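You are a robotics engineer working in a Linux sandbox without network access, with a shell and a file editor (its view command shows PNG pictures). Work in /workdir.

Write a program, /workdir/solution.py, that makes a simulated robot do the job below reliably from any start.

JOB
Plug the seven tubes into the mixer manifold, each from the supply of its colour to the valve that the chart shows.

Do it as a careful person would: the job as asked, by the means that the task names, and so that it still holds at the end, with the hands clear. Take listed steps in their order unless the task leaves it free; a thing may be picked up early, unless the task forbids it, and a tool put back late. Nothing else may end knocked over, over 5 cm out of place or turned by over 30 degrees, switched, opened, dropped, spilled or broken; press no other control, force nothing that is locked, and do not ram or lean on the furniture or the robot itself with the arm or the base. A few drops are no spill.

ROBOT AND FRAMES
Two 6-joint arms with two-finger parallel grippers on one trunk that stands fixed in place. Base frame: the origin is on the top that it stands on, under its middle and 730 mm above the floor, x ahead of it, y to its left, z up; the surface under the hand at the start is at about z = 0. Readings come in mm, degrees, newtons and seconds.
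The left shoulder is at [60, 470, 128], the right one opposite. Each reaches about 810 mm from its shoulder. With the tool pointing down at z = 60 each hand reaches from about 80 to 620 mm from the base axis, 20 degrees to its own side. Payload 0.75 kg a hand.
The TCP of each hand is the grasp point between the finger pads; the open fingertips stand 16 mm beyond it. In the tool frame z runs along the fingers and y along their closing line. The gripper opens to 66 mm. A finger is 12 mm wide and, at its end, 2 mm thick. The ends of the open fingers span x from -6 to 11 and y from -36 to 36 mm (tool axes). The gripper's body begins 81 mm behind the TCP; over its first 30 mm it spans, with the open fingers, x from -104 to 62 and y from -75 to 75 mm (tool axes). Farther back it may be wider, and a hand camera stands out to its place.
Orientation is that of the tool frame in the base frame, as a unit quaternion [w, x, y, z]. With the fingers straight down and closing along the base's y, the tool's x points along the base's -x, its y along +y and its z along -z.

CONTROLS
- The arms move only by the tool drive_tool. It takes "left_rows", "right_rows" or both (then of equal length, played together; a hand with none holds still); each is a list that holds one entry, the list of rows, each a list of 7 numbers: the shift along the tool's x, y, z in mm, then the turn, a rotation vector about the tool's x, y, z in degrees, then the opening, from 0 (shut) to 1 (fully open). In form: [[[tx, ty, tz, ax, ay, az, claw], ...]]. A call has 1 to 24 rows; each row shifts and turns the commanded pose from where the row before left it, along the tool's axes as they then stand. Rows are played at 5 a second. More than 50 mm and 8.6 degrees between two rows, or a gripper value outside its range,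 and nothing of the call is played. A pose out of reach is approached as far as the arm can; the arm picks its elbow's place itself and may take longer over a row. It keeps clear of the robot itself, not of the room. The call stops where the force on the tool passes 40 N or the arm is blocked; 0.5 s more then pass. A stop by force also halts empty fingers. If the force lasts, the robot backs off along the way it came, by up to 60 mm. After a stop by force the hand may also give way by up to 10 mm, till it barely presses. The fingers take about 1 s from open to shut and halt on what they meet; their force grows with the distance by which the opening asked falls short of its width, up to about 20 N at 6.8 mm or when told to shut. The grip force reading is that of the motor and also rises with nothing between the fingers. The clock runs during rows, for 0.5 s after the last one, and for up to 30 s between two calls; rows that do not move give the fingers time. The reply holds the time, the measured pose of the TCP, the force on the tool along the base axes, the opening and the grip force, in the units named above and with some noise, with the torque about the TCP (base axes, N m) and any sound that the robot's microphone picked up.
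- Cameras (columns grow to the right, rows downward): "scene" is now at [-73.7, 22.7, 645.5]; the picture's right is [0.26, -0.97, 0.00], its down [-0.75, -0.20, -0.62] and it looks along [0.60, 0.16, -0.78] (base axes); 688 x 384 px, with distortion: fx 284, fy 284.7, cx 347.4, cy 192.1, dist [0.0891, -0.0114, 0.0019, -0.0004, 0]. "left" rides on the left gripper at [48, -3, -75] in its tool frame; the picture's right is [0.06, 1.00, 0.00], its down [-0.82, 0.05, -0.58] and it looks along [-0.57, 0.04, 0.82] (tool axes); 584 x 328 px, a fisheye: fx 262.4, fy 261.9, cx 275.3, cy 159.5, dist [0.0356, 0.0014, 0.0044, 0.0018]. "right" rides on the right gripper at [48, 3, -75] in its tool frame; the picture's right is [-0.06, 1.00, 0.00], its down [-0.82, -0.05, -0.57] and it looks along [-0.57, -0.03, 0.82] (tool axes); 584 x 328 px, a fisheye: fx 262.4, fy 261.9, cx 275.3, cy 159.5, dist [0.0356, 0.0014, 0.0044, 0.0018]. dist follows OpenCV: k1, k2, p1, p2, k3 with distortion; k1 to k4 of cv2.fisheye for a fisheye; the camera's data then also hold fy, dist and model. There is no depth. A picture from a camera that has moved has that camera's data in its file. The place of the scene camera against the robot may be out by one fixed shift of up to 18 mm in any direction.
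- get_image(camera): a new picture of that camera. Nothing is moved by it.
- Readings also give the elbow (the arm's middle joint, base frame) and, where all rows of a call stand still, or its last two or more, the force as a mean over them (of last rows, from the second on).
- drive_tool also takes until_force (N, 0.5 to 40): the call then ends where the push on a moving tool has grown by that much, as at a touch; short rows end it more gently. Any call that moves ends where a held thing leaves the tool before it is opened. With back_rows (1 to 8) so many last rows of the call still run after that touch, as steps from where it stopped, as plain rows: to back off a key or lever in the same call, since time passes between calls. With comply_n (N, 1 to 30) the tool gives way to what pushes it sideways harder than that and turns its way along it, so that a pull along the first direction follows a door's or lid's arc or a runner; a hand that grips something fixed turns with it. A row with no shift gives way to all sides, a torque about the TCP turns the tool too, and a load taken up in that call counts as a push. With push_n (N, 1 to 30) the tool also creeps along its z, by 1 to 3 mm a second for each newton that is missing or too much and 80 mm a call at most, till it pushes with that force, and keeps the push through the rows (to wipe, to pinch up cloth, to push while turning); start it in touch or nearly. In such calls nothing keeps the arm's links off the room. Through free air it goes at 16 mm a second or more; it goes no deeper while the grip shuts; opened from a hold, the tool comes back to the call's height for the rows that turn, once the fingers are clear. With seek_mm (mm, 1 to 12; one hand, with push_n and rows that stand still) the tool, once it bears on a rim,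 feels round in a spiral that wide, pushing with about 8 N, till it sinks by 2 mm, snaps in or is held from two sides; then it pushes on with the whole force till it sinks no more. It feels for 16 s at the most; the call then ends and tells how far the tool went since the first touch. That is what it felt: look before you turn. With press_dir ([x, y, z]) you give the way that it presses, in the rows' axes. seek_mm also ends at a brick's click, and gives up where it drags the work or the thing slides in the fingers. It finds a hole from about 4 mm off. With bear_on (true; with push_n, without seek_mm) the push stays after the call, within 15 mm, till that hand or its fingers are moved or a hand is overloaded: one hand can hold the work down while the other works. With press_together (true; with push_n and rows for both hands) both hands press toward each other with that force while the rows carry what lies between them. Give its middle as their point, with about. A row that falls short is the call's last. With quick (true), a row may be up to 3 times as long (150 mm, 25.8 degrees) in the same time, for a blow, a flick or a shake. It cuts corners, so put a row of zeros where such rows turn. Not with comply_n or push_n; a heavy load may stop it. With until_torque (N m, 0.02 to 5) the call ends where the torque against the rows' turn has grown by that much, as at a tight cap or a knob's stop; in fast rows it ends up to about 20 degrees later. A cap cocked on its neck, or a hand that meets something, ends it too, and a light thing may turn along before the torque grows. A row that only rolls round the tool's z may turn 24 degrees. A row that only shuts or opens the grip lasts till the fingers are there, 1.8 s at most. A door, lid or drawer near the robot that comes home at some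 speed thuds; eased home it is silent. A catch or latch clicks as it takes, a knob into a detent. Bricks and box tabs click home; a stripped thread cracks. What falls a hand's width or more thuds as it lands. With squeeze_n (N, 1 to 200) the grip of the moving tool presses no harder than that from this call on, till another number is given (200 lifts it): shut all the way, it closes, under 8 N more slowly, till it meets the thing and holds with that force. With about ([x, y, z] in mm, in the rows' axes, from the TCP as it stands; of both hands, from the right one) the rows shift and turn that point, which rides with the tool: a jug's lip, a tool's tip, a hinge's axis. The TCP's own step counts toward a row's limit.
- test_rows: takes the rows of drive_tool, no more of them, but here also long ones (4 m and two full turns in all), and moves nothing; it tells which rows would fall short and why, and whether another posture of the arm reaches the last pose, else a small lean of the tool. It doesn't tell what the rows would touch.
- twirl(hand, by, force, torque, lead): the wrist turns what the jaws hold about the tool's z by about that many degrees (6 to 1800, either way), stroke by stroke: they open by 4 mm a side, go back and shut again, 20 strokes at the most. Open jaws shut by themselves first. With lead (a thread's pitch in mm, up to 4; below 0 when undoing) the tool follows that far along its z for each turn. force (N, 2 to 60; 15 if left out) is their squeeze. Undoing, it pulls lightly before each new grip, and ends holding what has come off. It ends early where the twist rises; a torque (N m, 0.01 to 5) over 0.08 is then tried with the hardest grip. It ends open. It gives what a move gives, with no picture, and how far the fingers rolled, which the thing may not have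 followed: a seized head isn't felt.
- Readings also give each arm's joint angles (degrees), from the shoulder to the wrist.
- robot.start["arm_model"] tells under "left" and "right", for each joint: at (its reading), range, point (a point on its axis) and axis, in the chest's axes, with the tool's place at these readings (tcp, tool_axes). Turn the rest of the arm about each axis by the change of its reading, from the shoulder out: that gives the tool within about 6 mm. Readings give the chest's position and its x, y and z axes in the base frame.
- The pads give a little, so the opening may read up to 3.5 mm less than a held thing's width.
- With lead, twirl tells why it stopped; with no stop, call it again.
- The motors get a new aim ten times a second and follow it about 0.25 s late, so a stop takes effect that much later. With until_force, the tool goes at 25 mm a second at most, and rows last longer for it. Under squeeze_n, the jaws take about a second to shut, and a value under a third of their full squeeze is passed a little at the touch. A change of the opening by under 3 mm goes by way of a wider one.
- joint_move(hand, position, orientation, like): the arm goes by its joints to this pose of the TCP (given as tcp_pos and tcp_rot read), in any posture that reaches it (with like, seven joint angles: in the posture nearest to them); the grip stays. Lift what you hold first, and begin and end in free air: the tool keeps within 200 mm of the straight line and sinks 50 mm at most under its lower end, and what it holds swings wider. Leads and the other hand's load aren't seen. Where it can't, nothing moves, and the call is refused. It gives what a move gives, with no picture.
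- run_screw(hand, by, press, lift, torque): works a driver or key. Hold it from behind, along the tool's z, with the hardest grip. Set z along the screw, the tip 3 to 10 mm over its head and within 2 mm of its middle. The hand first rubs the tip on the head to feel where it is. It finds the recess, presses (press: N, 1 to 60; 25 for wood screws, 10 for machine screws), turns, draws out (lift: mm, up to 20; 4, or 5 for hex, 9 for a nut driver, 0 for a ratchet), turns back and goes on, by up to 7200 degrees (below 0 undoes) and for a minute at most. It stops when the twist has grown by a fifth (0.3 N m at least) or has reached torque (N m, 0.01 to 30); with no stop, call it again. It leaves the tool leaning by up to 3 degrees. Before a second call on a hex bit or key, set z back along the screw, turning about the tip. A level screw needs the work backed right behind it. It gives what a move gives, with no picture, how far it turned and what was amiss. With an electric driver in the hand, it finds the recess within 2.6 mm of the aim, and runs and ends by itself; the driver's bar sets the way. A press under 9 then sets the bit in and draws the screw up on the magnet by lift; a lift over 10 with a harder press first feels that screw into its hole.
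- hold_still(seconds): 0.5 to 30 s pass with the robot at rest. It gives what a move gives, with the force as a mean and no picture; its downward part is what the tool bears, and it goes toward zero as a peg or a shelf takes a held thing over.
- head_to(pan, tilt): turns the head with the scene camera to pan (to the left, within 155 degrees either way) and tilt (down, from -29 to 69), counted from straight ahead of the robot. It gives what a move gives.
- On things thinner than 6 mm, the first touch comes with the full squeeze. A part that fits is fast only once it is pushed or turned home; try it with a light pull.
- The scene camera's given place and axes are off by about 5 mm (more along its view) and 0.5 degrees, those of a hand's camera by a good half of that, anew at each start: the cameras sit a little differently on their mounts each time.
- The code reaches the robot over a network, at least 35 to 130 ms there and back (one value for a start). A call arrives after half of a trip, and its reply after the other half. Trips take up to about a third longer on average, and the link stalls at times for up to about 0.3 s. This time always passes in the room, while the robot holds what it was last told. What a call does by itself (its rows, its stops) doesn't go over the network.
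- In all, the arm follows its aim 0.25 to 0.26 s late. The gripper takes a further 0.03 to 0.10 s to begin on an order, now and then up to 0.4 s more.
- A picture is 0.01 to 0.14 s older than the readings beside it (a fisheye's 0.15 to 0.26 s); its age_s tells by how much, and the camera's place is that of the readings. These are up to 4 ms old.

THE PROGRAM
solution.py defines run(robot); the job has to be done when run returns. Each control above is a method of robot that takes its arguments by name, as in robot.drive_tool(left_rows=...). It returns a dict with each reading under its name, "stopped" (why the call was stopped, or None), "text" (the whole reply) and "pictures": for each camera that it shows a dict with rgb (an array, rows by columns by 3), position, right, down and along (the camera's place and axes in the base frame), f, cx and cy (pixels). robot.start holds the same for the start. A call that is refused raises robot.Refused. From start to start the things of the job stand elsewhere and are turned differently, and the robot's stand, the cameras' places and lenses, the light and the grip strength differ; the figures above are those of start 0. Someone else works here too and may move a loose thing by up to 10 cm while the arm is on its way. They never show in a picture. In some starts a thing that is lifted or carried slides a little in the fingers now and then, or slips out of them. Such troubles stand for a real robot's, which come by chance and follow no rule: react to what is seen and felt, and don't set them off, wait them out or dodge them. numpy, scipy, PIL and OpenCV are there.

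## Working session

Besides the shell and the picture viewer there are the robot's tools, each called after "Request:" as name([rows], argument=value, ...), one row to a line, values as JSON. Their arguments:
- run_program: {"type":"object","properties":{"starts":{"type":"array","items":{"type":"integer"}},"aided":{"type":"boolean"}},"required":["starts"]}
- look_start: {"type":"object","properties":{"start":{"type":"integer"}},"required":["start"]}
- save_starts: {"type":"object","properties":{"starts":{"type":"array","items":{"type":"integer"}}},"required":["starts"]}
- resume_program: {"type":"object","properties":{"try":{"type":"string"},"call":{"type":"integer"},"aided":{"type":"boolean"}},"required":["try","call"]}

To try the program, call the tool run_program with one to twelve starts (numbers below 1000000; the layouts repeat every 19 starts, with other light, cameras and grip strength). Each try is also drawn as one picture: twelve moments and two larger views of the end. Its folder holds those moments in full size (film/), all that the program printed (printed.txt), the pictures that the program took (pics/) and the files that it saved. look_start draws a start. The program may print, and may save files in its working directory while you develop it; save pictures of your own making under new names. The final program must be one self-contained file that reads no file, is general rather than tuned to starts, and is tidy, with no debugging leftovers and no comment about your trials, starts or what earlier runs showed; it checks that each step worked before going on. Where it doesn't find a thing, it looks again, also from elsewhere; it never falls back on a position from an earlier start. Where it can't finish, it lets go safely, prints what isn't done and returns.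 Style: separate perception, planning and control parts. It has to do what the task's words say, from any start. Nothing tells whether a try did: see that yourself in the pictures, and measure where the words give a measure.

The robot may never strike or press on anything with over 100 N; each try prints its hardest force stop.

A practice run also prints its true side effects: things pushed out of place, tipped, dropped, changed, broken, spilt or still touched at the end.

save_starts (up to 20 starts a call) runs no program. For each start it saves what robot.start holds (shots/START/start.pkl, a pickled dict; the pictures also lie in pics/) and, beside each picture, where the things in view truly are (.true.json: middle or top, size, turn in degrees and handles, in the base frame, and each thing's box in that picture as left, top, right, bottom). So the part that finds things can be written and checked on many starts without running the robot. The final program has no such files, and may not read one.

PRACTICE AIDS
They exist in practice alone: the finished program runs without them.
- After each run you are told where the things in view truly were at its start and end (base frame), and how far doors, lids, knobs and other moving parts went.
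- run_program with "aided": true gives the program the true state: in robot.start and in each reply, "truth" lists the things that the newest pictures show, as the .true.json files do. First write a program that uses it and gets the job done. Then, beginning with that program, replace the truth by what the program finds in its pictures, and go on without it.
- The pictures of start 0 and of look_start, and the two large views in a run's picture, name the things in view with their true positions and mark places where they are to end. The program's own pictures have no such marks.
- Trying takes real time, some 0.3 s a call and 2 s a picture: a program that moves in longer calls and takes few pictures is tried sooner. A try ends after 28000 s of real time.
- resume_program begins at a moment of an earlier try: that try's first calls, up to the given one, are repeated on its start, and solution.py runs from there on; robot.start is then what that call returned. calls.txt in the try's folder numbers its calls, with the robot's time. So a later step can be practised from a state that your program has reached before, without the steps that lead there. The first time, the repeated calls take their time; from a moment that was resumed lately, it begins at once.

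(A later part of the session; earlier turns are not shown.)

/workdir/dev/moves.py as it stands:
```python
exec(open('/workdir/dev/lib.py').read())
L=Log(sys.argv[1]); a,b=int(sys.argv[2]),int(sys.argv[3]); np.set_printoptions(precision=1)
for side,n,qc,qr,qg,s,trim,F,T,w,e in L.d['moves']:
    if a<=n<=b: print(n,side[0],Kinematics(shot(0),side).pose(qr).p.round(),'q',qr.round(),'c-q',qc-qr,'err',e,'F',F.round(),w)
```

View /workdir/v/a.png

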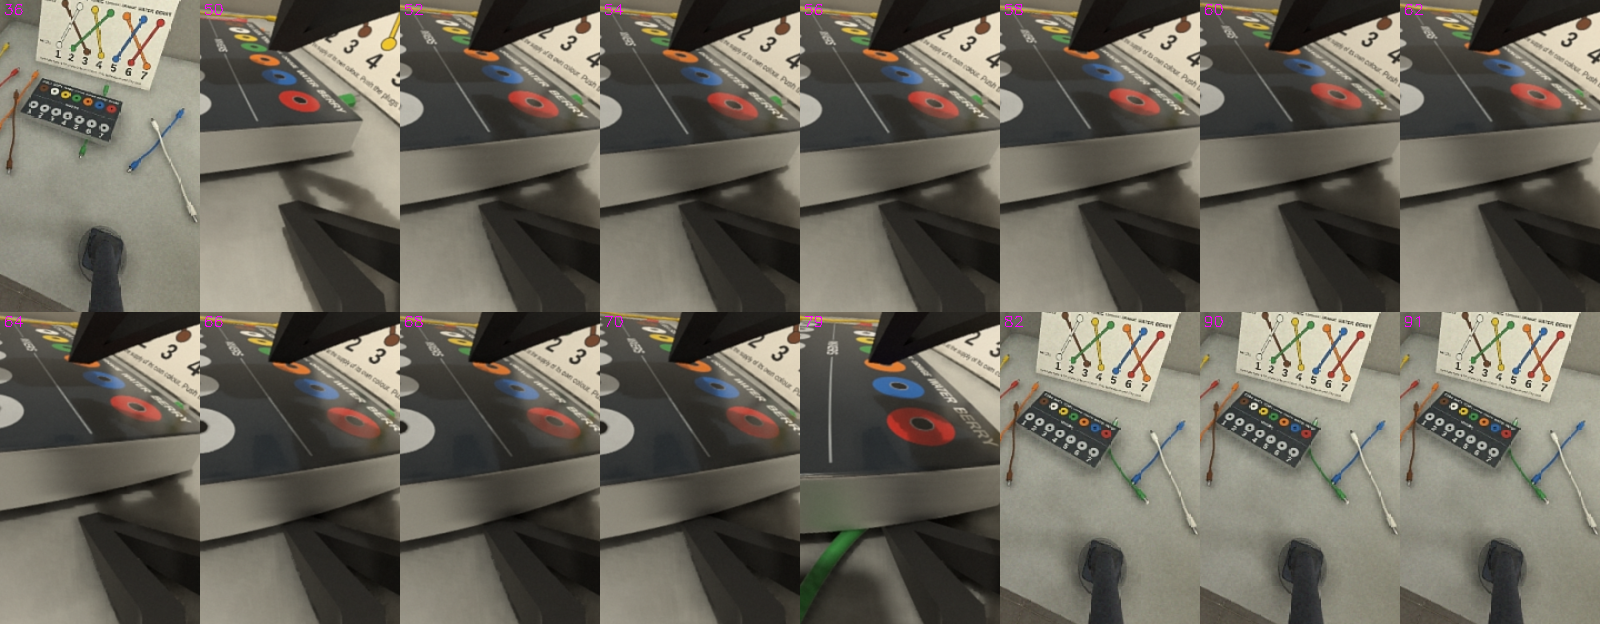

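```bash
cd /workdir; ls; ls src dev keep; wc -l src/*; cat src/60_job.py
```

```text
__pycache__
dev
keep
pics
runs
shots
solution.py
src
start0
v
dev:
at.py
b4.sh
base0.py
build.sh
c1.py
cal.pkl
cam0.py
dbg.py
e1.py
e2.py
e3.py
e4.py
e5.py
e6.py
e7.py
ed.py
ex0.py
ins.py
kin0.py
last.sh
lib.py
mock.py
mock.sh
mock2.py
mont.py
moves.py
p4.sh
p5.py
rooms.pkl
rooms.py
scenes.py
show.py
sol.pkl
sum.sh
t1.py
t10.py
t11.py
t12.py
t13.py
t14.py
t15.py
t16.py
t17.py
t2.py
t3.py
t4.py
t5.py
t6.py
t7.py
t8.py
t9.py
x1.py
x2.py
x3.py
x4.py
x5.py

keep:
src_025
src_030
src_032

src:
00_head.py
10_camera.py
11_manifold.py
12_chart.py
13_tubes.py
14_plug.py
30_kinematics.py
31_calibration.py
32_room.py
33_grips.py
50_arm.py
60_job.py
  142 src/00_head.py
  113 src/10_camera.py
  141 src/11_manifold.py
   32 src/12_chart.py
  106 src/13_tubes.py
  169 src/14_plug.py
   63 src/30_kinematics.py
   28 src/31_calibration.py
  157 src/32_room.py
  228 src/33_grips.py
  120 src/50_arm.py
  430 src/60_job.py
 1729 total


class Job:
    def __init__(self, robot):
        self.robot, self.room = robot, Room()
        self.left, self.right = (Arm(robot, side, self.room) for side in ("left", "right"))
        self.scene_fix = Pose(np.zeros(3), np.eye(3))
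        self.bounds = None

    # ---- Getting to know the bench ----

    def park(self, arm):
        rest = Pose(np.array([280.0, 480, 330] if arm is self.left else [190.0, -330, 300]), upright_axes(180))
        if length(arm.goal.p - rest.p) < 15:
            return
        if self.room.chart is None:
            arm.move(Pose(np.array([arm.goal.p[0], max(arm.goal.p[1], rest.p[1]), rest.p[2]]), arm.goal.R), rest)
        else:
            arm.travel(rest)

    def scene(self):
        view = View(self.robot.get_image(camera="scene")["pictures"]["scene"])
        view.pose = self.scene_fix * view.pose
        return view

    def prepare(self):
        room = self.room
        self.park(self.right)
        self.park(self.left)
        for pan, tilt in ((20, 53), (10, 48), (32, 48), (-10, 53)):
            self.robot.head_to(pan=pan, tilt=tilt)
            self.robot.hold_still(seconds=0.5)
            view = self.scene()
            manifold, chart = find_manifold(view), read_chart(view)
            if manifold and chart:
                break
        else:
            raise Setback("the manifold and its chart were not found")
        room.supplies, room.valves = name_colours(ring_colours(view, manifold)[SUPPLY]), chart[1]
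        room.manifold, room.chart = Pose(level(manifold.p, MANIFOLD_HEIGHT), manifold.R), chart[0]
        self.calibrate_arms()
        R = turn(Z, bearing(room.manifold.R[:, 0]) - bearing(manifold.R[:, 0]))
        self.scene_fix = Pose(room.manifold.p - R @ manifold.p, R)
        view.pose = self.scene_fix * view.pose
        room.chart = (read_chart(view) or chart)[0]

    def calibrate_arms(self):
        arms = self.left, self.right
        turns = waist_offsets([arm.model.shoulder for arm in arms], [self.calibrate_left(), self.calibrate_right()])
        for arm, angle in zip(arms, turns):
            arm.correct(arm.offsets + arm.model.sense * angle * np.eye(6)[0])
        self.room.manifold = self.room.manifold.swung(self.left.model.shoulder, turns[0])

    def calibrate_left(self):
        front, side = (grip_axes(-Z, heading(angle), 42) for angle in (180, 90))
        views = [((-60, 0, 150), upright_axes(180)), ((0, -60, 110), upright_axes(-100)), ((36, 90, 70), side),
                 ((36, -40, 60), side), ((10, 0, 100), upright_axes(20)), ((-36, -90, 60), front),
                 ((-36, 90, 60), front)]
        return self.calibrate(self.left, [Pose(self.room.manifold.p + p, R) for p, R in views], known=False)

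    def calibrate_right(self):
        middle = self.room.manifold.p
        views = [((-40, -170, 250), -90), ((-20, -190, 170), -30), ((-110, -170, 160), -135),
                 ((-30, -170, 170), 180), ((-60, -130, 150), 140), ((-30, -190, 130), -90)]
        tools = [view_pose(self.right.mount, middle + eye, middle - 60 * Y, heading(top)) for eye, top in views]
        return self.calibrate(self.right, tools, known=True)

    def calibrate(self, arm, tools, known):
        """Finds where the arm truly is from how its camera sees the manifold; returns the manifold's pose."""
        room, mount, first, sightings = self.room, arm.mount, self.room.manifold, []
        if not known:
            first = Pose(first.p, turn(Z, bearing(first.R[:, 0])))
        for tool in tools:
            if arm.model.margin(tool) < 0:
                continue
            arm.travel(tool)
            view = arm.look()
            seen = track_manifold(view, room.manifold, room.supplies, (), 21 if len(sightings) > 2 else 45)
            if seen:
                sightings.append((arm.model.joints(arm.reported), seen.inverse() * view.pose))
                offsets, arm.mount, manifold, misfits = calibrate(arm.model, mount, sightings, first, known)
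                arm.correct(offsets)
                room.manifold = first if known else manifold
        if len(sightings) < 4 or np.median(misfits) > 2:
            raise Setback(f"the {arm.side} arm could not be measured against the manifold")
        self.park(arm)
        return manifold

    def sight_manifold(self, view, reach=6):
        room = self.room
        seen = track_manifold(view, room.manifold, room.supplies, room.plugged, reach)
        if seen:
            room.manifold = seen
        elif shifted_manifold(self.scene(), room.manifold):
            raise Setback("the manifold is not where it was")

    def overview(self):
        """A scene picture; if it shows that the manifold has moved, the left hand looks where to."""
        view = self.scene()
        moved = shifted_manifold(view, self.room.manifold)
        if moved is None:
            return view
        self.room.move_manifold(moved)
        for close in self.look_at(self.left, moved.p, 240, [0]):
            self.sight_manifold(close, reach=21)
        self.park(self.left)
        return self.scene()

    def survey(self):
        """Finds the loose tubes in the scene picture."""
        room = self.room
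        self.park(self.left)
        self.park(self.right)
        view = self.overview()
        found = [find_tube(view, colour, room.manifold, room.chart)
                 for colour in COLOURS if colour not in room.plugged.values()]
        tubes = {tube.colour: tube for tube in found if tube}
        room.courses.update({colour: tube.points for colour, tube in tubes.items()})
        if self.bounds is None:
            points = np.vstack(list(room.courses.values()))[:, :2]
            self.bounds = points.min(0) - 30, points.max(0) + 30
        return tubes

    def nearer_arm(self, point):
        return min(self.left, self.right, key=lambda arm: length(arm.model.shoulder - point))

    def look_at(self, arm, target, height, tops, lead=0.0):
        views, arm.opening = [], 66.0
        for tool in plan_views(self.room, arm, target, height, tops, lead):
            arm.travel(tool)
            views.append(arm.look())
        return views

    def look_along(self, arm, frame):
        self.park(self.right if arm is self.left else self.left)
        return self.look_at(arm, frame.p, 260, bearing(frame.R[:, 0]) + np.array([0, 180]), lead=40)

    # ---- Laying a tube out ----

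    def clear_manifold(self):
        """Takes away the loose tubes that lie on the manifold or under it."""
        for _ in range(12):
            tubes = self.survey()
            overlaps = {colour: tube.seen[self.room.footprint_distance(tube.points) < 2.5]
                        for colour, tube in tubes.items()}
            in_the_way = [colour for colour in tubes if len(overlaps[colour])]
            if not in_the_way:
                return
            self.attempt(self.shift, max(in_the_way, key=lambda colour: overlaps[colour].sum()), tubes)

    def lay_out(self, colour):
        """Brings the tube to the table in front of the manifold; returns its frame there."""
        for _ in range(6):
            tubes = self.survey()
            if colour not in tubes:
                raise Setback(f"the {colour} tube was not found")
            if lies_at(tubes[colour], plan_stage(self.room, colour)):
                return tubes[colour].frame
            if place := self.shift(colour, tubes, aside=False):
                return place
        raise Setback(f"the {colour} tube could not be freed")

    def shift(self, colour, tubes, aside=True):
        """Lays the tube out, and returns that place, or aside; a tube that is not free is only freed."""
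        room, tube = self.room, tubes[colour]
        arm = self.nearer_arm(tube.frame.p)
        views = self.look_along(arm, tube.frame)
        close = [other for other in tubes.values() if length(other.points[:, None] - tube.points).min() < 70]
        traced = {other.colour: trace_tube(views, other.colour, other.frame, room.manifold, room.chart) for other in close}
        tube = traced[colour]
        if tube is None:
            raise Setback(f"the {colour} tube is not where it was")
        room.courses.update({name: other.points for name, other in traced.items() if other})
        on_top = [name for name, other in traced.items() if other and name != colour and lies_on(other, tube)]
        if on_top:
            self.shift(on_top[0], {name: tubes[name] for name in tubes if name != colour})
        elif len(room.pinned_points(tube)):
            self.pull_free(tube)
        elif aside:
            self.carry(arm, tube, plan_aside(room, tube, self.bounds))
        else:
            return self.carry(arm, tube, plan_stage(room, colour))
        return None

    def carry(self, arm, tube, place):
        (grip, up, over, release), overhang = plan_carry(self.room, arm.model, tube, place)
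        with self.gripping(arm, TUBE_OPENING + 10) as way:
            self.take_tube(arm, tube, grip, TUBE_OPENING)
            way += [grip, up]
            arm.move(up, step=15)
            arm.travel(over, drooping_balls(grip, overhang), step=20)
            arm.move(release, step=12)
            if arm.width < 2:
                raise Setback(f"the {tube.colour} tube slipped out of the fingers")
            self.room.courses[tube.colour] = (release * grip.inverse())(tube.points)
        return place

    def pull_free(self, tube):
        """Draws out a tube that lies right across under the manifold."""
        grip, *stops = plan_draw(self.room, self.left.model, tube)
        pry = plan_pry(self.room, self.right.model)
        with self.gripping(self.left, PLUG_OPENING):
            self.take_tube(self.left, tube, grip, PLUG_OPENING)
            with self.manifold_raised(pry):
                self.left.move(*stops, step=6)

    @contextlib.contextmanager
    def manifold_raised(self, pry):
        """The right hand holds one side of the manifold up on a fingertip, and sets it down again."""
        arm, inward = self.right, unit(level(pry.R[:, 2]))
        ready, load = pry.shifted(4 * Z - 14 * inward), 4 * inward + 14 * Z
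        arm.opening = 66.0
        arm.travel(ready.backed(40))
        arm.approach(ready, step=5)
        arm.lower_to_touch(8)
        under = arm.goal.shifted(14 * inward)
        try:
            arm.move(under, step=2, force=4 * inward)
            arm.follow([under] * 6, force=load)
            arm.move(under.shifted(30 * Z + 2 * inward), step=2, force=load)
            if arm.read("contact_force")[2] > -10:
                raise Setback("the manifold slipped off the fingertip")
            yield
        finally:
            arm.move(under, step=2, force=arm.force)
            arm.follow([under] * 6)
            arm.move(ready, ready.backed(40), step=5)

    def take_tube(self, arm, tube, grip, opening):
        arm.opening = opening
        arm.travel(grip.backed(50))
        if not still_there(arm.look(), tube, grip(FINGERTIP)):
            raise Setback(f"the {tube.colour} tube has moved")
        arm.approach(grip.backed(18), step=12)
        arm.approach(grip.shifted(1.5 * Z), step=5)
        arm.lower_to_touch(4)
        if not 2 < arm.grip(1.0) < opening - 11:
            raise Setback(f"the fingers missed the {tube.colour} tube")
        self.room.courses.pop(tube.colour, None)

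    @contextlib.contextmanager
    def gripping(self, arm, opening):
        """Ends with the hand open and drawn back; after a setback its load first goes back its way."""
        way = []
        try:
            yield way
        except Setback:
            if way and arm.width > 2:
                with contextlib.suppress(Setback):
                    arm.move(*way[np.argmin([length(pose.p - arm.goal.p) for pose in way])::-1])
            raise
        finally:
            arm.grip(opening)
            arm.move(arm.goal.backed(50), step=12)

    # ---- Plugging ----

    def plug_supply(self, colour):
        arm, room = self.left, self.room
        place = self.lay_out(colour)
        views = self.look_along(arm, place)
        tube = trace_tube(views, colour, place, room.manifold, room.chart)
        if tube is None:
            raise Setback(f"the {colour} tube is not where it was laid")
        room.courses[colour] = tube.points
        plug = self.hover(colour, views, find_lying_plug(views, tube), Z, TABLE_GRIP)
        socket = room.socket_of(colour, SUPPLY)
        with self.gripping(arm, PLUG_OPENING) as way:
            held = self.take_plug(colour, plug, TABLE_GRIP)
            seat = room.seat(socket)
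            side = plan_side(room, arm.model, colour, seat, held, range(45, 95, 5))
            way += [arm.goal, *plan_raise(arm.model, held, arm.goal * held, seat, side)]
            arm.follow(way)
            self.insert(colour, held, socket, side)
        room.courses[colour] = bent_tube(seat, Pose(level(seat.p, 45) - 165 * X, plug_axes(-X - Z)))

    def plug_valve(self, colour):
        arm, room = self.left, self.room
        supply, socket = room.seat(room.socket_of(colour, SUPPLY)), room.socket_of(colour, VALVE)
        spot = spot_hanging_plug(self.overview(), colour, supply.p, room.manifold, room.chart)
        if spot is None:
            raise Setback(f"the free {colour} plug was not spotted")
        room.courses[colour] = bent_tube(supply, Pose(spot, plug_axes(unit(level(spot - supply.p)) - Z)))
        views = self.look_at(arm, spot, 190, bearing(supply.p - spot) + np.array([-40, 0, 40]))
        plug, score = find_hanging_plug(views, colour, supply.p, spot)
        if plug is None:
            raise Setback(f"the free {colour} plug was not found")
        room.courses[colour] = bent_tube(supply, plug)
        side = plan_hanging_grip(room, arm.model, colour, plug, supply)
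        if side is None:
            raise Setback(f"the free {colour} plug is out of reach")
        plug = self.hover(colour, views, plug, side, AIR_GRIP)
        with self.gripping(arm, PLUG_OPENING) as way:
            held = self.take_plug(colour, plug, AIR_GRIP)
            seat = room.seat(socket)
            side = plan_side(room, arm.model, colour, seat, held, (180, 170, 190, 200, 210, 220))
            way += [arm.goal, *plan_arch(arm.model, held, arm.goal * held, supply, seat, side)]
            arm.follow(way)
            self.insert(colour, held, socket, side)
        room.courses[colour] = bent_tube(supply, seat)

    def hover(self, colour, views, plug, side, grip):
        """Goes near a plug and returns its pose as seen from there, with x toward the hand."""
        arm = self.left
        tool = Pose(plug.p, plug_axes(plug.R[:, 2], side)) * grip
        arm.opening = PLUG_OPENING + 10
        arm.travel(tool.backed(70))
        arm.move(tool.backed(40), rest=1)
        view = arm.look()
        plug, _ = fit_plug(views + [view], colour, [plug], (1.5, 1.5, 1.5, 4, 4, 12))
        if plug_scores([view], colour, plug.p[None], plug.R[None], gap=1.0)[0] < 0.35:
            raise Setback(f"the {colour} plug has moved")
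        return Pose(plug.p, plug_axes(plug.R[:, 2], side))

    def take_plug(self, colour, plug, grip):
        """Returns the plug's pose in the tool frame."""
        arm, tool = self.left, plug * grip
        arm.opening = PLUG_OPENING
        arm.approach(tool.backed(10), step=8)
        arm.approach(tool, step=4)
        if not 11 < arm.grip(0.0) < 17:
            raise Setback(f"the fingers missed the {colour} plug")
        held = arm.pose.inverse() * plug
        return self.see_held(colour, Pose(held.p * [1, 0, 1], plug_axes(held.R[:, 2] * [1, 0, 1], -X)), [arm.look()])

    def see_held(self, colour, held, views):
        if self.left.width < 11:
            raise Setback(f"the {colour} plug slipped out of the fingers")
        return find_held_plug([view.riding(self.left.mount) for view in views], colour, held)[0]

    def insert(self, colour, held, socket, side):
        """Aims the held plug at the socket by eye, feels that it enters, and presses it home."""
        arm, room = self.left, self.room

        def tool_at(height, aside=0.0):
            seat = room.seat(socket)
            pin = seat.R[:, 2]
            middle = seat.p - (height + PIN_TIP - BODY_HALF) * pin + aside * heading(side)
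            return Pose(middle, plug_axes(pin, heading(side))) * held.inverse()

        def tip_height():
            return room.manifold.local((arm.pose * held)(PIN_TIP * Z))[2]

        def look():
            view = arm.look()
            self.sight_manifold(view)
            return self.see_held(colour, held, [view])

        def enter(aside):
            tip = held(PIN_TIP * Z)
            for height in (10, 6, 4, 3, 2.5):
                arm.approach(tool_at(height, aside), 3.1, tip)
                if height < 5 and length(level(arm.error(tip))) < 0.6:
                    break
            arm.approach(tool_at(-5, aside), 2.5, tip)

        def clicks_in(aside):
            for force in (2, 4, 6, 9, 12, 14, 16, 18, 20, 22):
                if tip_height() > -5.5 and arm.read("contact_force")[2] > 8.5:
                    return False
                if "snap" in arm.follow([tool_at(max(tip_height() - 3, -15), aside)], force=-force * Z):
                    return True
            return False

        arm.move(arm.goal)
        held = look()
        for aside in (0, 0, 2, -2, 0):
            arm.approach(tool_at(16), step=8)
            held = look()
            enter(aside)
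            if clicks_in(aside):
                room.plugged[socket] = colour
                arm.move(arm.pose)
                return
            arm.move(tool_at(25), step=5)
        raise Setback(f"the {colour} plug did not click in")

    # ---- The whole job ----

    def connect(self, colour):
        room = self.room
        for row, step in ((SUPPLY, self.plug_supply), (VALVE, self.plug_valve)):
            for _ in range(5):
                if room.socket_of(colour, row) in room.plugged:
                    break
                self.attempt(step, colour)
            if room.socket_of(colour, row) not in room.plugged:
                return

    def attempt(self, step, *arguments):
        try:
            step(*arguments)
        except (Setback, self.robot.Refused) as setback:
            print(f"Setback: {setback}.")
            self.stand_clear()

    def stand_clear(self):
        for arm in sorted((self.left, self.right), key=lambda arm: abs(arm.goal.p[1] - 100)):
            with contextlib.suppress(Setback, self.robot.Refused):
                self.park(arm)

    def inspect(self):
        """Counts as open again each socket whose hole can be seen."""
        room = self.room
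        views = [self.overview(), *self.look_at(self.left, room.manifold(-70 * X), 250, [0])]
        contrasts = np.max([hole_contrasts(view, room.manifold) for view in views], axis=0)
        room.plugged = {socket: colour for socket, colour in room.plugged.items() if contrasts[socket] < 0.5}

    def open_ends(self):
        room = self.room
        return [f"{colour} {name}" for colour in COLOURS for row, name in ((SUPPLY, "supply"), (VALVE, "valve"))
                if not room.plugged or room.socket_of(colour, row) not in room.plugged]

    def work(self):
        self.prepare()
        for _ in range(3):
            self.attempt(self.clear_manifold)
            for colour in self.room.supplies[::-1]:
                self.connect(colour)
            self.attempt(self.inspect)
            if not self.open_ends():
                break


def run(robot):
    job = Job(robot)
    job.attempt(job.work)
    job.stand_clear()
    open_ends = job.open_ends()
    print(f"Not done: {', '.join(open_ends)}." if open_ends else "All seven tubes are plugged in as the chart shows.")
```

```bash
cd /workdir; cat src/50_arm.py; cat src/33_grips.py
```

```text
# ======================================================================================
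# Control
# ======================================================================================

class Arm:
    """Drives one arm to true poses, making up for its joints' offsets, sag and friction."""

    # Degrees by which a joint's command must lead: for weight, for friction, and for each N m.
    SAG = np.array([0.0, -0.5, 0.0, 0.3, 0.0, -0.1])
    PLAY = np.array([0.08, 0.7, 0.45, 0.2, 0.3, 0.15])
    GIVE = np.array([0.55, 0.2, 0.26, 0.7, 0.7, 0.0])

    def __init__(self, robot, side, room):
        self.robot, self.side, self.room = robot, side, room
        self.model = Kinematics(robot.start, side)
        self.reading = robot.start
        self.offsets, self.sense, self.trim, self.force = np.zeros(6), np.zeros(6), np.zeros(3), np.zeros(3)
        self.aim = self.goal = self.reported
        self.opening = min(self.width, 66.0)
        self.mount = self.reported.inverse() * View(self.picture()).pose

    def read(self, name):
        return np.array(self.reading[f"{self.side}_{name}"], float)

    @property
    def reported(self):
        return Pose(self.read("tcp_pos"), Rotation.from_quat(np.roll(self.read("tcp_rot"), -1)).as_matrix())

    @property
    def pose(self):
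        return self.model.pose(self.model.joints(self.reported) + self.offsets)

    @property
    def width(self):
        return float(self.read("width"))

    def correct(self, offsets):
        self.goal = self.model.pose(self.model.joints(self.goal) + offsets - self.offsets)
        self.offsets = offsets

    def picture(self):
        return self.robot.get_image(camera=self.side)["pictures"][self.side]

    def look(self):
        view = View(self.picture())
        view.pose = self.pose * self.mount
        view.hide_fingers(self.pose, self.width)
        return view

    def play(self, aims):
        """Commands these poses, one a row; returns what was heard meanwhile."""
        steps = [self.aim]
        for aim in aims:
            last = steps[-1]
            swing = turn_vector(last.R.T @ aim.R)
            count = int(max(length(aim.p - last.p) / 48, length(swing) / 8.4)) + 1
            steps += [Pose(last.p + t * (aim.p - last.p), last.R @ turn_by(t * swing))
                      for t in np.arange(1, count + 1) / count]
        heard = []
        for first in range(0, len(steps) - 1, 24):
            part = steps[first:first + 25]
            rows = [[*a.local(b.p).round(6).tolist(), *turn_vector(a.R.T @ b.R).round(6).tolist(), self.opening / 66.0]
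                    for a, b in zip(part, part[1:])]
            self.reading = self.robot.drive_tool(**{f"{self.side}_rows": [rows]})
            self.aim = part[-1]
            heard += re.findall(r"heard: (.*)", self.reading["text"])
            if self.reading["stopped"] or "out of reach" in self.reading["text"]:
                why = self.reading["stopped"] or "out of reach"
                self.restart()
                raise Setback(f"the {self.side} arm fell short: {why}")
        return " ".join(heard)

    def restart(self):
        """After a move that fell short, commands count from where the tool has got to."""
        self.aim, self.goal, self.trim, self.force = self.reported, self.pose, np.zeros(3), np.zeros(3)
        place, axes, joints = (self.read(name).tolist() for name in ("tcp_pos", "tcp_rot", "joint angles"))
        with contextlib.suppress(self.robot.Refused):
            self.reading = self.robot.joint_move(hand=self.side, position=place, orientation=axes, like=joints)

    def follow(self, path, rest=0, force=(0, 0, 0)):
        """Follows true poses, while the force that the tool exerts changes evenly to the given one."""
        aims, before = [], self.model.joints(self.goal.shifted(self.trim))
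        for pose, push in zip(path, np.linspace(self.force, force, len(path) + 1)[1:]):
            q = self.model.joints(pose.shifted(self.trim))
            self.sense = np.clip(self.sense + (q - before) / 0.05, -1, 1)
            command = q - self.offsets + self.SAG + self.PLAY * self.sense + self.GIVE * self.model.torques(q, push)
            aims.append(self.model.pose(np.clip(command, *(self.model.limits + [1, -1]).T)))
            before = q
        self.goal, self.force = path[-1], force
        return self.play(aims + aims[-1:] * rest)

    def move(self, *stops, step=30.0, rest=0, force=(0, 0, 0)):
        return self.follow(path_through(self.model, [self.goal, *stops], step), rest, force)

    def travel(self, goal, load=(), step=30.0):
        """Goes to goal by a free way; load is the balls of what the hand carries."""
        self.trim = np.zeros(3)
        balls = np.vstack([hand_balls(max(self.width, self.opening)), *load])
        self.follow(plan_route(self.room, self.model, self.goal, goal, balls, step), rest=1)

    def error(self, point=(0, 0, 0)):
        return self.pose(point) - self.goal(point)

    def approach(self, goal, step, point=(0, 0, 0)):
        """Moves on from free air, making up for how far this point of the tool is off now."""
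        error = 0.8 * self.error(point)
        self.trim, self.goal = self.trim - error, self.goal.shifted(error)
        return self.move(goal, step=step)

    def lower_to_touch(self, most):
        for _ in range(most):
            if self.read("contact_force")[2] < 5:
                self.move(self.goal.shifted(-Z))

    def grip(self, opening):
        self.opening = opening
        self.play([self.aim] * 2)
        return self.width


def view_pose(mount, eye, target, top):
    """The tool pose from which its camera at eye sees target between the fingertips."""
    along = unit(target - eye)
    right = unit(np.cross(along, top))
    axes = np.column_stack([right, np.cross(along, right), along]) @ turn(X, -10)
    return Pose(eye, axes) * mount.inverse()


def plan_views(room, arm, target, height, tops, lead=0.0):
    """Two tool poses side by side above target, the pictures' top toward one of the bearings."""
    inward = unit(level(arm.model.shoulder - target))
    now = arm.model.joints(arm.goal)
    pairs, scores = [], []
    for top, back, closer, aside, rise in product(heading(np.array(tops)), (-20, 40), (-70, 0, 60, 120), (-50, 0, 50),
                                                  (height, 0.8 * height)):
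        eye = target + rise * Z + (back + lead) * top + closer * inward
        tools = [view_pose(arm.mount, eye + (aside + side) * np.cross(Z, top), target + lead * top, top)
                 for side in (-45, 45)]
        pairs.append(tools)
        scores.append(3 * min(*map(arm.model.margin, tools), 10) - 0.02 * np.abs(arm.model.joints(tools[0]) - now).max()
                      - 0.04 * abs(closer) - 0.12 * abs(aside) + 0.08 * rise)
    clear = np.min(room.clearances(sum(pairs, []), hand_balls(66)), axis=0).reshape(-1, 2).min(1)
    return pairs[np.argmax(scores + np.minimum(clear, 25))]


def plug_grip(slant, depth):
    """The tool in a plug's frame: it comes from +x, and its tips reach depth mm past the axis."""
    R = grip_axes(Z, X, slant)
    return Pose(-depth * X - R @ FINGER_OUTLINE[0], R)


TABLE_GRIP, AIR_GRIP = plug_grip(42, BODY_RADIUS + 2), plug_grip(48, BODY_RADIUS + 2)


def straight_course(place):
    return place(np.outer(np.linspace(-0.5, 0.5, 25), (PLUG_SPACING + 2 * PIN_TIP) * X) + BODY_RADIUS * Z)


def plan_stage(room, colour):
    """Where to lay a tube in front of the manifold so that the plug at its +x end can be taken."""
    places = [Pose(np.array([x, room.manifold.p[1] + y, 0.0]), turn(Z, angle))
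              for x, y, angle in product(range(70, 260, 10), range(-100, 1, 20), (65, 75, 85))]
    courses = np.array([straight_course(place) for place in places])
    tools = [place * Pose(PLUG_SPACING / 2 * X + BODY_RADIUS * Z, plug_axes(X)) * TABLE_GRIP for place in places]
    solid, loose = room.clearances(tools, hand_balls(PLUG_OPENING), [colour])
    scores = (np.minimum(solid, 14) + np.minimum(loose, 14)
              + 0.7 * np.minimum(room.solid_distance(courses).min(1), 55)
              + 0.3 * np.minimum(room.tube_distance(courses, [colour]).min(1), 25)
              - [0.02 * length(place.p[:2] - (190, 130)) + 0.05 * abs(bearing(place.R[:, 0]) - 80) for place in places])
    return places[scores.argmax()]


def lies_at(tube, place):
    frame = tube.frame
    return length(frame.p - place.p) < 35 and abs(frame.R[:, 0] @ place.R[:, 1]) < 0.2


def plan_aside(room, tube, bounds):
    """A free place beside the manifold, within the bounds in which the tubes lay at first."""
    places = [Pose(np.array([x, y, 0.0]), turn(Z, angle))
              for x, y, angle in product(range(150, 560, 30), range(-200, 590, 10), range(-30, 31, 10))]
    courses = np.array([straight_course(place) for place in places])
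    gaps = np.array([room.solid_distance(courses), room.tube_distance(courses, [tube.colour])]).min(-1)
    scores = ((3 * np.minimum(gaps, 16) + 0.3 * np.minimum(gaps, 40)).sum(0)
              - 0.4 * np.maximum(box_distance(courses[..., :2], *bounds), 0).max(1)
              - 0.04 * length(courses[:, 12] - tube.frame.p))
    return places[scores.argmax()]


def leant_into_reach(model, tool):
    """The tool, leant about its fingertips toward or from the shoulder till it is in reach; else None."""
    tips = tool(FINGERTIP)
    for lean in (0, 10, -10, 20, -20, 30, -30):
        R = turn(np.cross(tips - model.shoulder, Z), lean) @ tool.R
        leant = Pose(tips - R @ FINGERTIP, R)
        if model.margin(leant) > 8 and angle_between(R[:, 2], -Z) < 50:
            return leant
    return None


def tube_grips(room, tube, indices, opening):
    """Tool poses that take a lying tube at one of these points, the best first, each with its index."""
    grips, costs = [], []
    for i in indices:
        along = level(tube.direction(i))
        tips = level(tube.points[i], tube.points[i, 2] - 7 if tube.points[i, 2] > 9 else 0.0)
        for flip, lean, tilt in product((0, 180), (-30, -15, 0, 15, 30), (-14, 0, 14)):
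            R = turn(along, tilt) @ upright_axes(bearing(along) + flip, lean)
            grips.append((Pose(tips - R @ FINGERTIP + np.abs(R[2]) @ [5, opening / 3, 0] * Z, R), i))
            costs.append(0.25 * abs(i - np.mean(indices)) + 0.15 * abs(lean) + 0.4 * abs(tilt) + 20 * (tube.seen[i] < 0.3))
    balls = np.vstack([hand_balls(opening), np.append(FINGERTIP - 4 * Z, 6)])
    solid, loose = room.clearances([grip for grip, _ in grips], balls, [tube.colour])
    scores = 2 * np.minimum(solid, 10) + 0.2 * np.minimum(solid, 25) + 2 * np.minimum(loose, 6) - costs
    return [grips[k] for k in np.argsort(-scores)[:200] if solid[k] > -2]


def can_approach(model, grip):
    return min(model.margin(grip.backed(distance)) for distance in (0, 50)) > 4


def plan_carry(room, model, tube, place):
    """Tool poses that take a tube, lift it, bring it over place and set it down, and its overhang."""
    about = wrap(bearing(place.p - room.manifold.p) - bearing(tube.frame.p - room.manifold.p))
    carries = [Pose(place.p, place.R @ turn(Z, flip)) * tube.frame.inverse() for flip in (0, 180)]
    carry = min(carries, key=lambda c: abs(wrap(bearing(c.R[:, 0]) - about)))
    for grip, i in tube_grips(room, tube, range(12, len(tube.points) - 11, 3), TUBE_OPENING):
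        overhang = 2 * max(i, len(tube.points) - i)
        lift = (overhang + 10) * Z
        down = carry * grip
        down = down.shifted((6 - down(FINGERTIP)[2]) * Z)
        stops = [grip] + [leant_into_reach(model, pose) for pose in (grip.shifted(lift), down.shifted(lift), down)]
        if (all(stops) and can_approach(model, grip)
                and np.abs(np.diff([model.joints(stop) for stop in stops], axis=0)).max() < 200):
            return stops, overhang
    raise Setback(f"the {tube.colour} tube is out of reach")


def plan_pry(room, model):
    """The open right hand with its lower fingertip under the manifold's right side."""
    R = room.manifold.R @ turn(X, -35) @ np.column_stack([-X, Z, Y])
    pry = Pose(level(room.manifold((5 - MANIFOLD_HALF[1]) * Y)) - R @ (FINGERTIP - 36 * Y), R)
    if not can_approach(model, pry):
        raise Setback("the manifold cannot be raised")
    return pry


def plan_draw(room, model, tube):
    """A grip on the front end of a tube under the manifold, and stops that draw it out to the right."""
    exits = room.pinned_points(tube)[[0, -1]]
    front = -int(exits[:, 0].argmin())
    way = room.manifold.R @ heading(-115)
    angle = wrap(bearing(way) - bearing(tube.points[front] - exits[front]))
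    for grip, _ in tube_grips(room, tube, np.flatnonzero(length(tube.points - tube.points[front]) < 20), PLUG_OPENING):
        turned = grip.swung(grip(FINGERTIP), angle).shifted(40 * room.manifold.R @ heading(-150))
        stops = [grip, turned.shifted(10 * Z), turned.shifted(220 * way + 20 * Z), turned.shifted(230 * way + 5 * Z)]
        if (can_approach(model, grip) and min(map(model.margin, stops)) > 4
                and np.abs(np.diff([model.joints(stop) for stop in stops], axis=0)).max() < 120):
            return stops
    raise Setback(f"the {tube.colour} tube cannot be drawn from under the manifold")


def lies_on(upper, lower):
    """Whether the first tube crosses on top of the second."""
    a, b = tube_balls(upper.points), tube_balls(lower.points)
    overlap = a[:, None, 3] + b[:, 3] - 2 - length(a[:, None, :2] - b[:, :2])
    i, j = np.nonzero(overlap > max(0, overlap.max() - 2))
    if not len(i):
        return False
    seen = [np.append(tube.seen, np.repeat(tube.seen[[0, -1]], 4)) for tube in (upper, lower)]
    return np.mean(np.clip(a[i, 2] - b[j, 2], -6, 6) / 12 + seen[0][i] - seen[1][j]) > 0


def plan_hanging_grip(room, model, colour, plug, supply):
    """The side from which the hand can best take a hanging plug; None if there is none."""
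    pin, options = plug.R[:, 2], []
    for roll in range(-90, 91, 15):
        side = turn(pin, roll) @ (unit(level(plug.p - supply.p)) + Z)
        grip = Pose(plug.p, plug_axes(pin, side)) * AIR_GRIP
        tools = [grip.backed(back) for back in (0, 30, 70)]
        solid, loose = np.min(room.clearances(tools, hand_balls(PLUG_OPENING), [colour]), axis=1)
        margin = min(map(model.margin, tools))
        twist = angle_between(turn_onto(pin, -Z) @ plug_axes(pin, side)[:, 0], -X)
        if solid > 1 and loose > -6 and margin > 2 and model.joints(grip)[5] < 60:
            options.append((min(solid, 10) + 2 * min(loose, 8) + min(margin, 10) - 0.06 * twist - 0.08 * abs(roll), side))
    return max(options, key=lambda option: option[0])[1] if options else None


def leaning(side, toward=0.0, degrees=0.0):
    """Axes of a plug with the hand at one bearing and the tube leaning toward another."""
    return turn(heading(toward + 90), degrees) @ plug_axes(-Z, heading(side))


def plan_side(room, model, colour, seat, held, sides):
    """The hand's bearing from a socket: the first of sides that leaves room enough."""
    def score(side):
        tool = Pose(seat.p, leaning(side)) * held.inverse()
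        tools = [tool, tool.shifted(40 * Z), tool.backed(40)]
        balls = hand_balls(PLUG_OPENING)
        solid = room.clearances(tools, balls[balls[:, 3] > 15])[0].min()
        loose = room.clearances(tools, balls, [colour])[1].min()
        return 2 * min(solid, 10) + 0.5 * min(loose, 0) + 3 * min(*map(model.margin, tools), 8)

    return max(sides, key=lambda side: score(side) - 0.1 * abs(side - sides[0]))


def first_in_reach(model, held, plans):
    """The tool's path for the first list of plug poses that the arm can follow."""
    best, chosen = 0.0, None
    for stops in plans:
        tools = [stop * held.inverse() for stop in stops]
        if np.abs(np.diff([model.joints(tool) for tool in tools], axis=0)).max() > 170:
            continue
        path = path_through(model, tools, step=14)
        margin = min(*map(model.margin, path[2:]), 4)
        if margin > best:
            best, chosen = margin, path
        if best == 4:
            break
    if chosen is None:
        raise Setback("the arm cannot bring the plug to its socket")
    return chosen


def plan_raise(model, held, start, seat, side):
    """From the table to above a supply, so that the tube comes to bend toward the robot."""
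    return first_in_reach(model, held, (
        [start, Pose(start.p + [15, -40, 110], turn(Z, yaw) @ start.R),
         Pose(np.array([max(start.p[0] + 60, 260), y, 200]), leaning(62, toward, 55)),
         Pose(np.array([seat.p[0] - 40, min(seat.p[1], y + 100), 230]), leaning(side + 10, 175, 35)),
         Pose(level(seat.p, 160), leaning(side, 170, 20)), Pose(seat.p + 55 * Z, leaning(side, 170, 8))]
        for yaw, toward, y in product((-10, -25, 0), (205, 220, 235), (120, 60))))


def plan_arch(model, held, start, supply, seat, side):
    """Bends a tube from its supply over the other tubes to above its valve."""
    out, toward = bearing(start.p - supply.p), bearing(seat.p - supply.p)

    def stop(way, distance, height, lean, twist):
        return Pose(level(supply.p, height) + distance * heading(way),
                    leaning(side + twist + 0.3 * wrap(way - side), way + 180, lean))

    return first_in_reach(model, held, (
        [start, stop(out + swing, 160, max(120, start.p[2] + 25), 55, twist), stop(out + swing, 125, 175, lean, twist),
         stop(toward, 125, 175, lean - 10, twist), stop(toward, length(seat.p - supply.p) + 15, 135, 20, twist / 2),
         Pose(seat.p + 55 * Z, leaning(side))]
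        for swing, lean, twist in product((0, 20, 40), (70, 55), (0, 25, -25))))
```

```bash
cd /workdir; python3 dev/moves.py 033_start46 60 80
```

```text
61 r [330.  50.  33.] q [ 54.  34.  96.  82.  27. -12.] c-q [ 0.2 -0.   0.5  1.   0.3 -0.7] err [ 1.5 -0.9  0.8] F [-1. -2.  3.] 66.0
63 r [330.  50.  33.] q [ 54.  34.  96.  83.  27. -13.] c-q [ 0.2  0.1  0.4  0.9  0.2 -0.7] err [ 1.6 -0.9  1.8] F [ 0. -3.  5.] 66.0
65 r [329.  64.  33.] q [55. 35. 92. 79. 26. -9.] c-q [ 0.6  0.2 -0.8  1.5  0.3 -0.7] err [ 0.  -1.3  1.6] F [ -4. -11.   6.] 66.0
67 r [330.  64.  34.] q [55. 35. 92. 79. 26. -8.] c-q [ 0.8 -1.6 -1.7  3.   0.2 -1.4] err [ 1.2 -0.7  2.7] F [ -4. -11.  -9.] 66.0
69 r [330.  64.  36.] q [55. 35. 91. 72. 27. -1.] c-q [ 1.  -6.  -1.7  1.8  0.4  0.8] err [  1.2  -3.1 -25.9] F [  3.  -1. -22.] 66.0
77 l [204. -34.  20.] q [ 75.  46.  59.  -2.  82. 146.] c-q [ 0.2 -0.2 -0.2  0.2  0.2  0. ] err [ 2.4  1.6 -3.4] F [ 0. -1. -0.] 27.5
78 l [200. -40.  71.] q [ 75.  45.  51.  -2.  91. 146.] c-q [ 0.2 -1.6 -0.1  0.4  0.1 -0.1] err [ 1.   0.1 -2.4] F [-1.  0. -2.] 27.5
80 r [ 189. -329.  298.] q [ 48. -30. 105.  -0. 105.  49.] c-q [ 0.3 -0.8 -0.7 -0.4  0.3  0.4] err [-1.6 -0.7  0.1] F [ 1. -0. -2.] 66.0
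```

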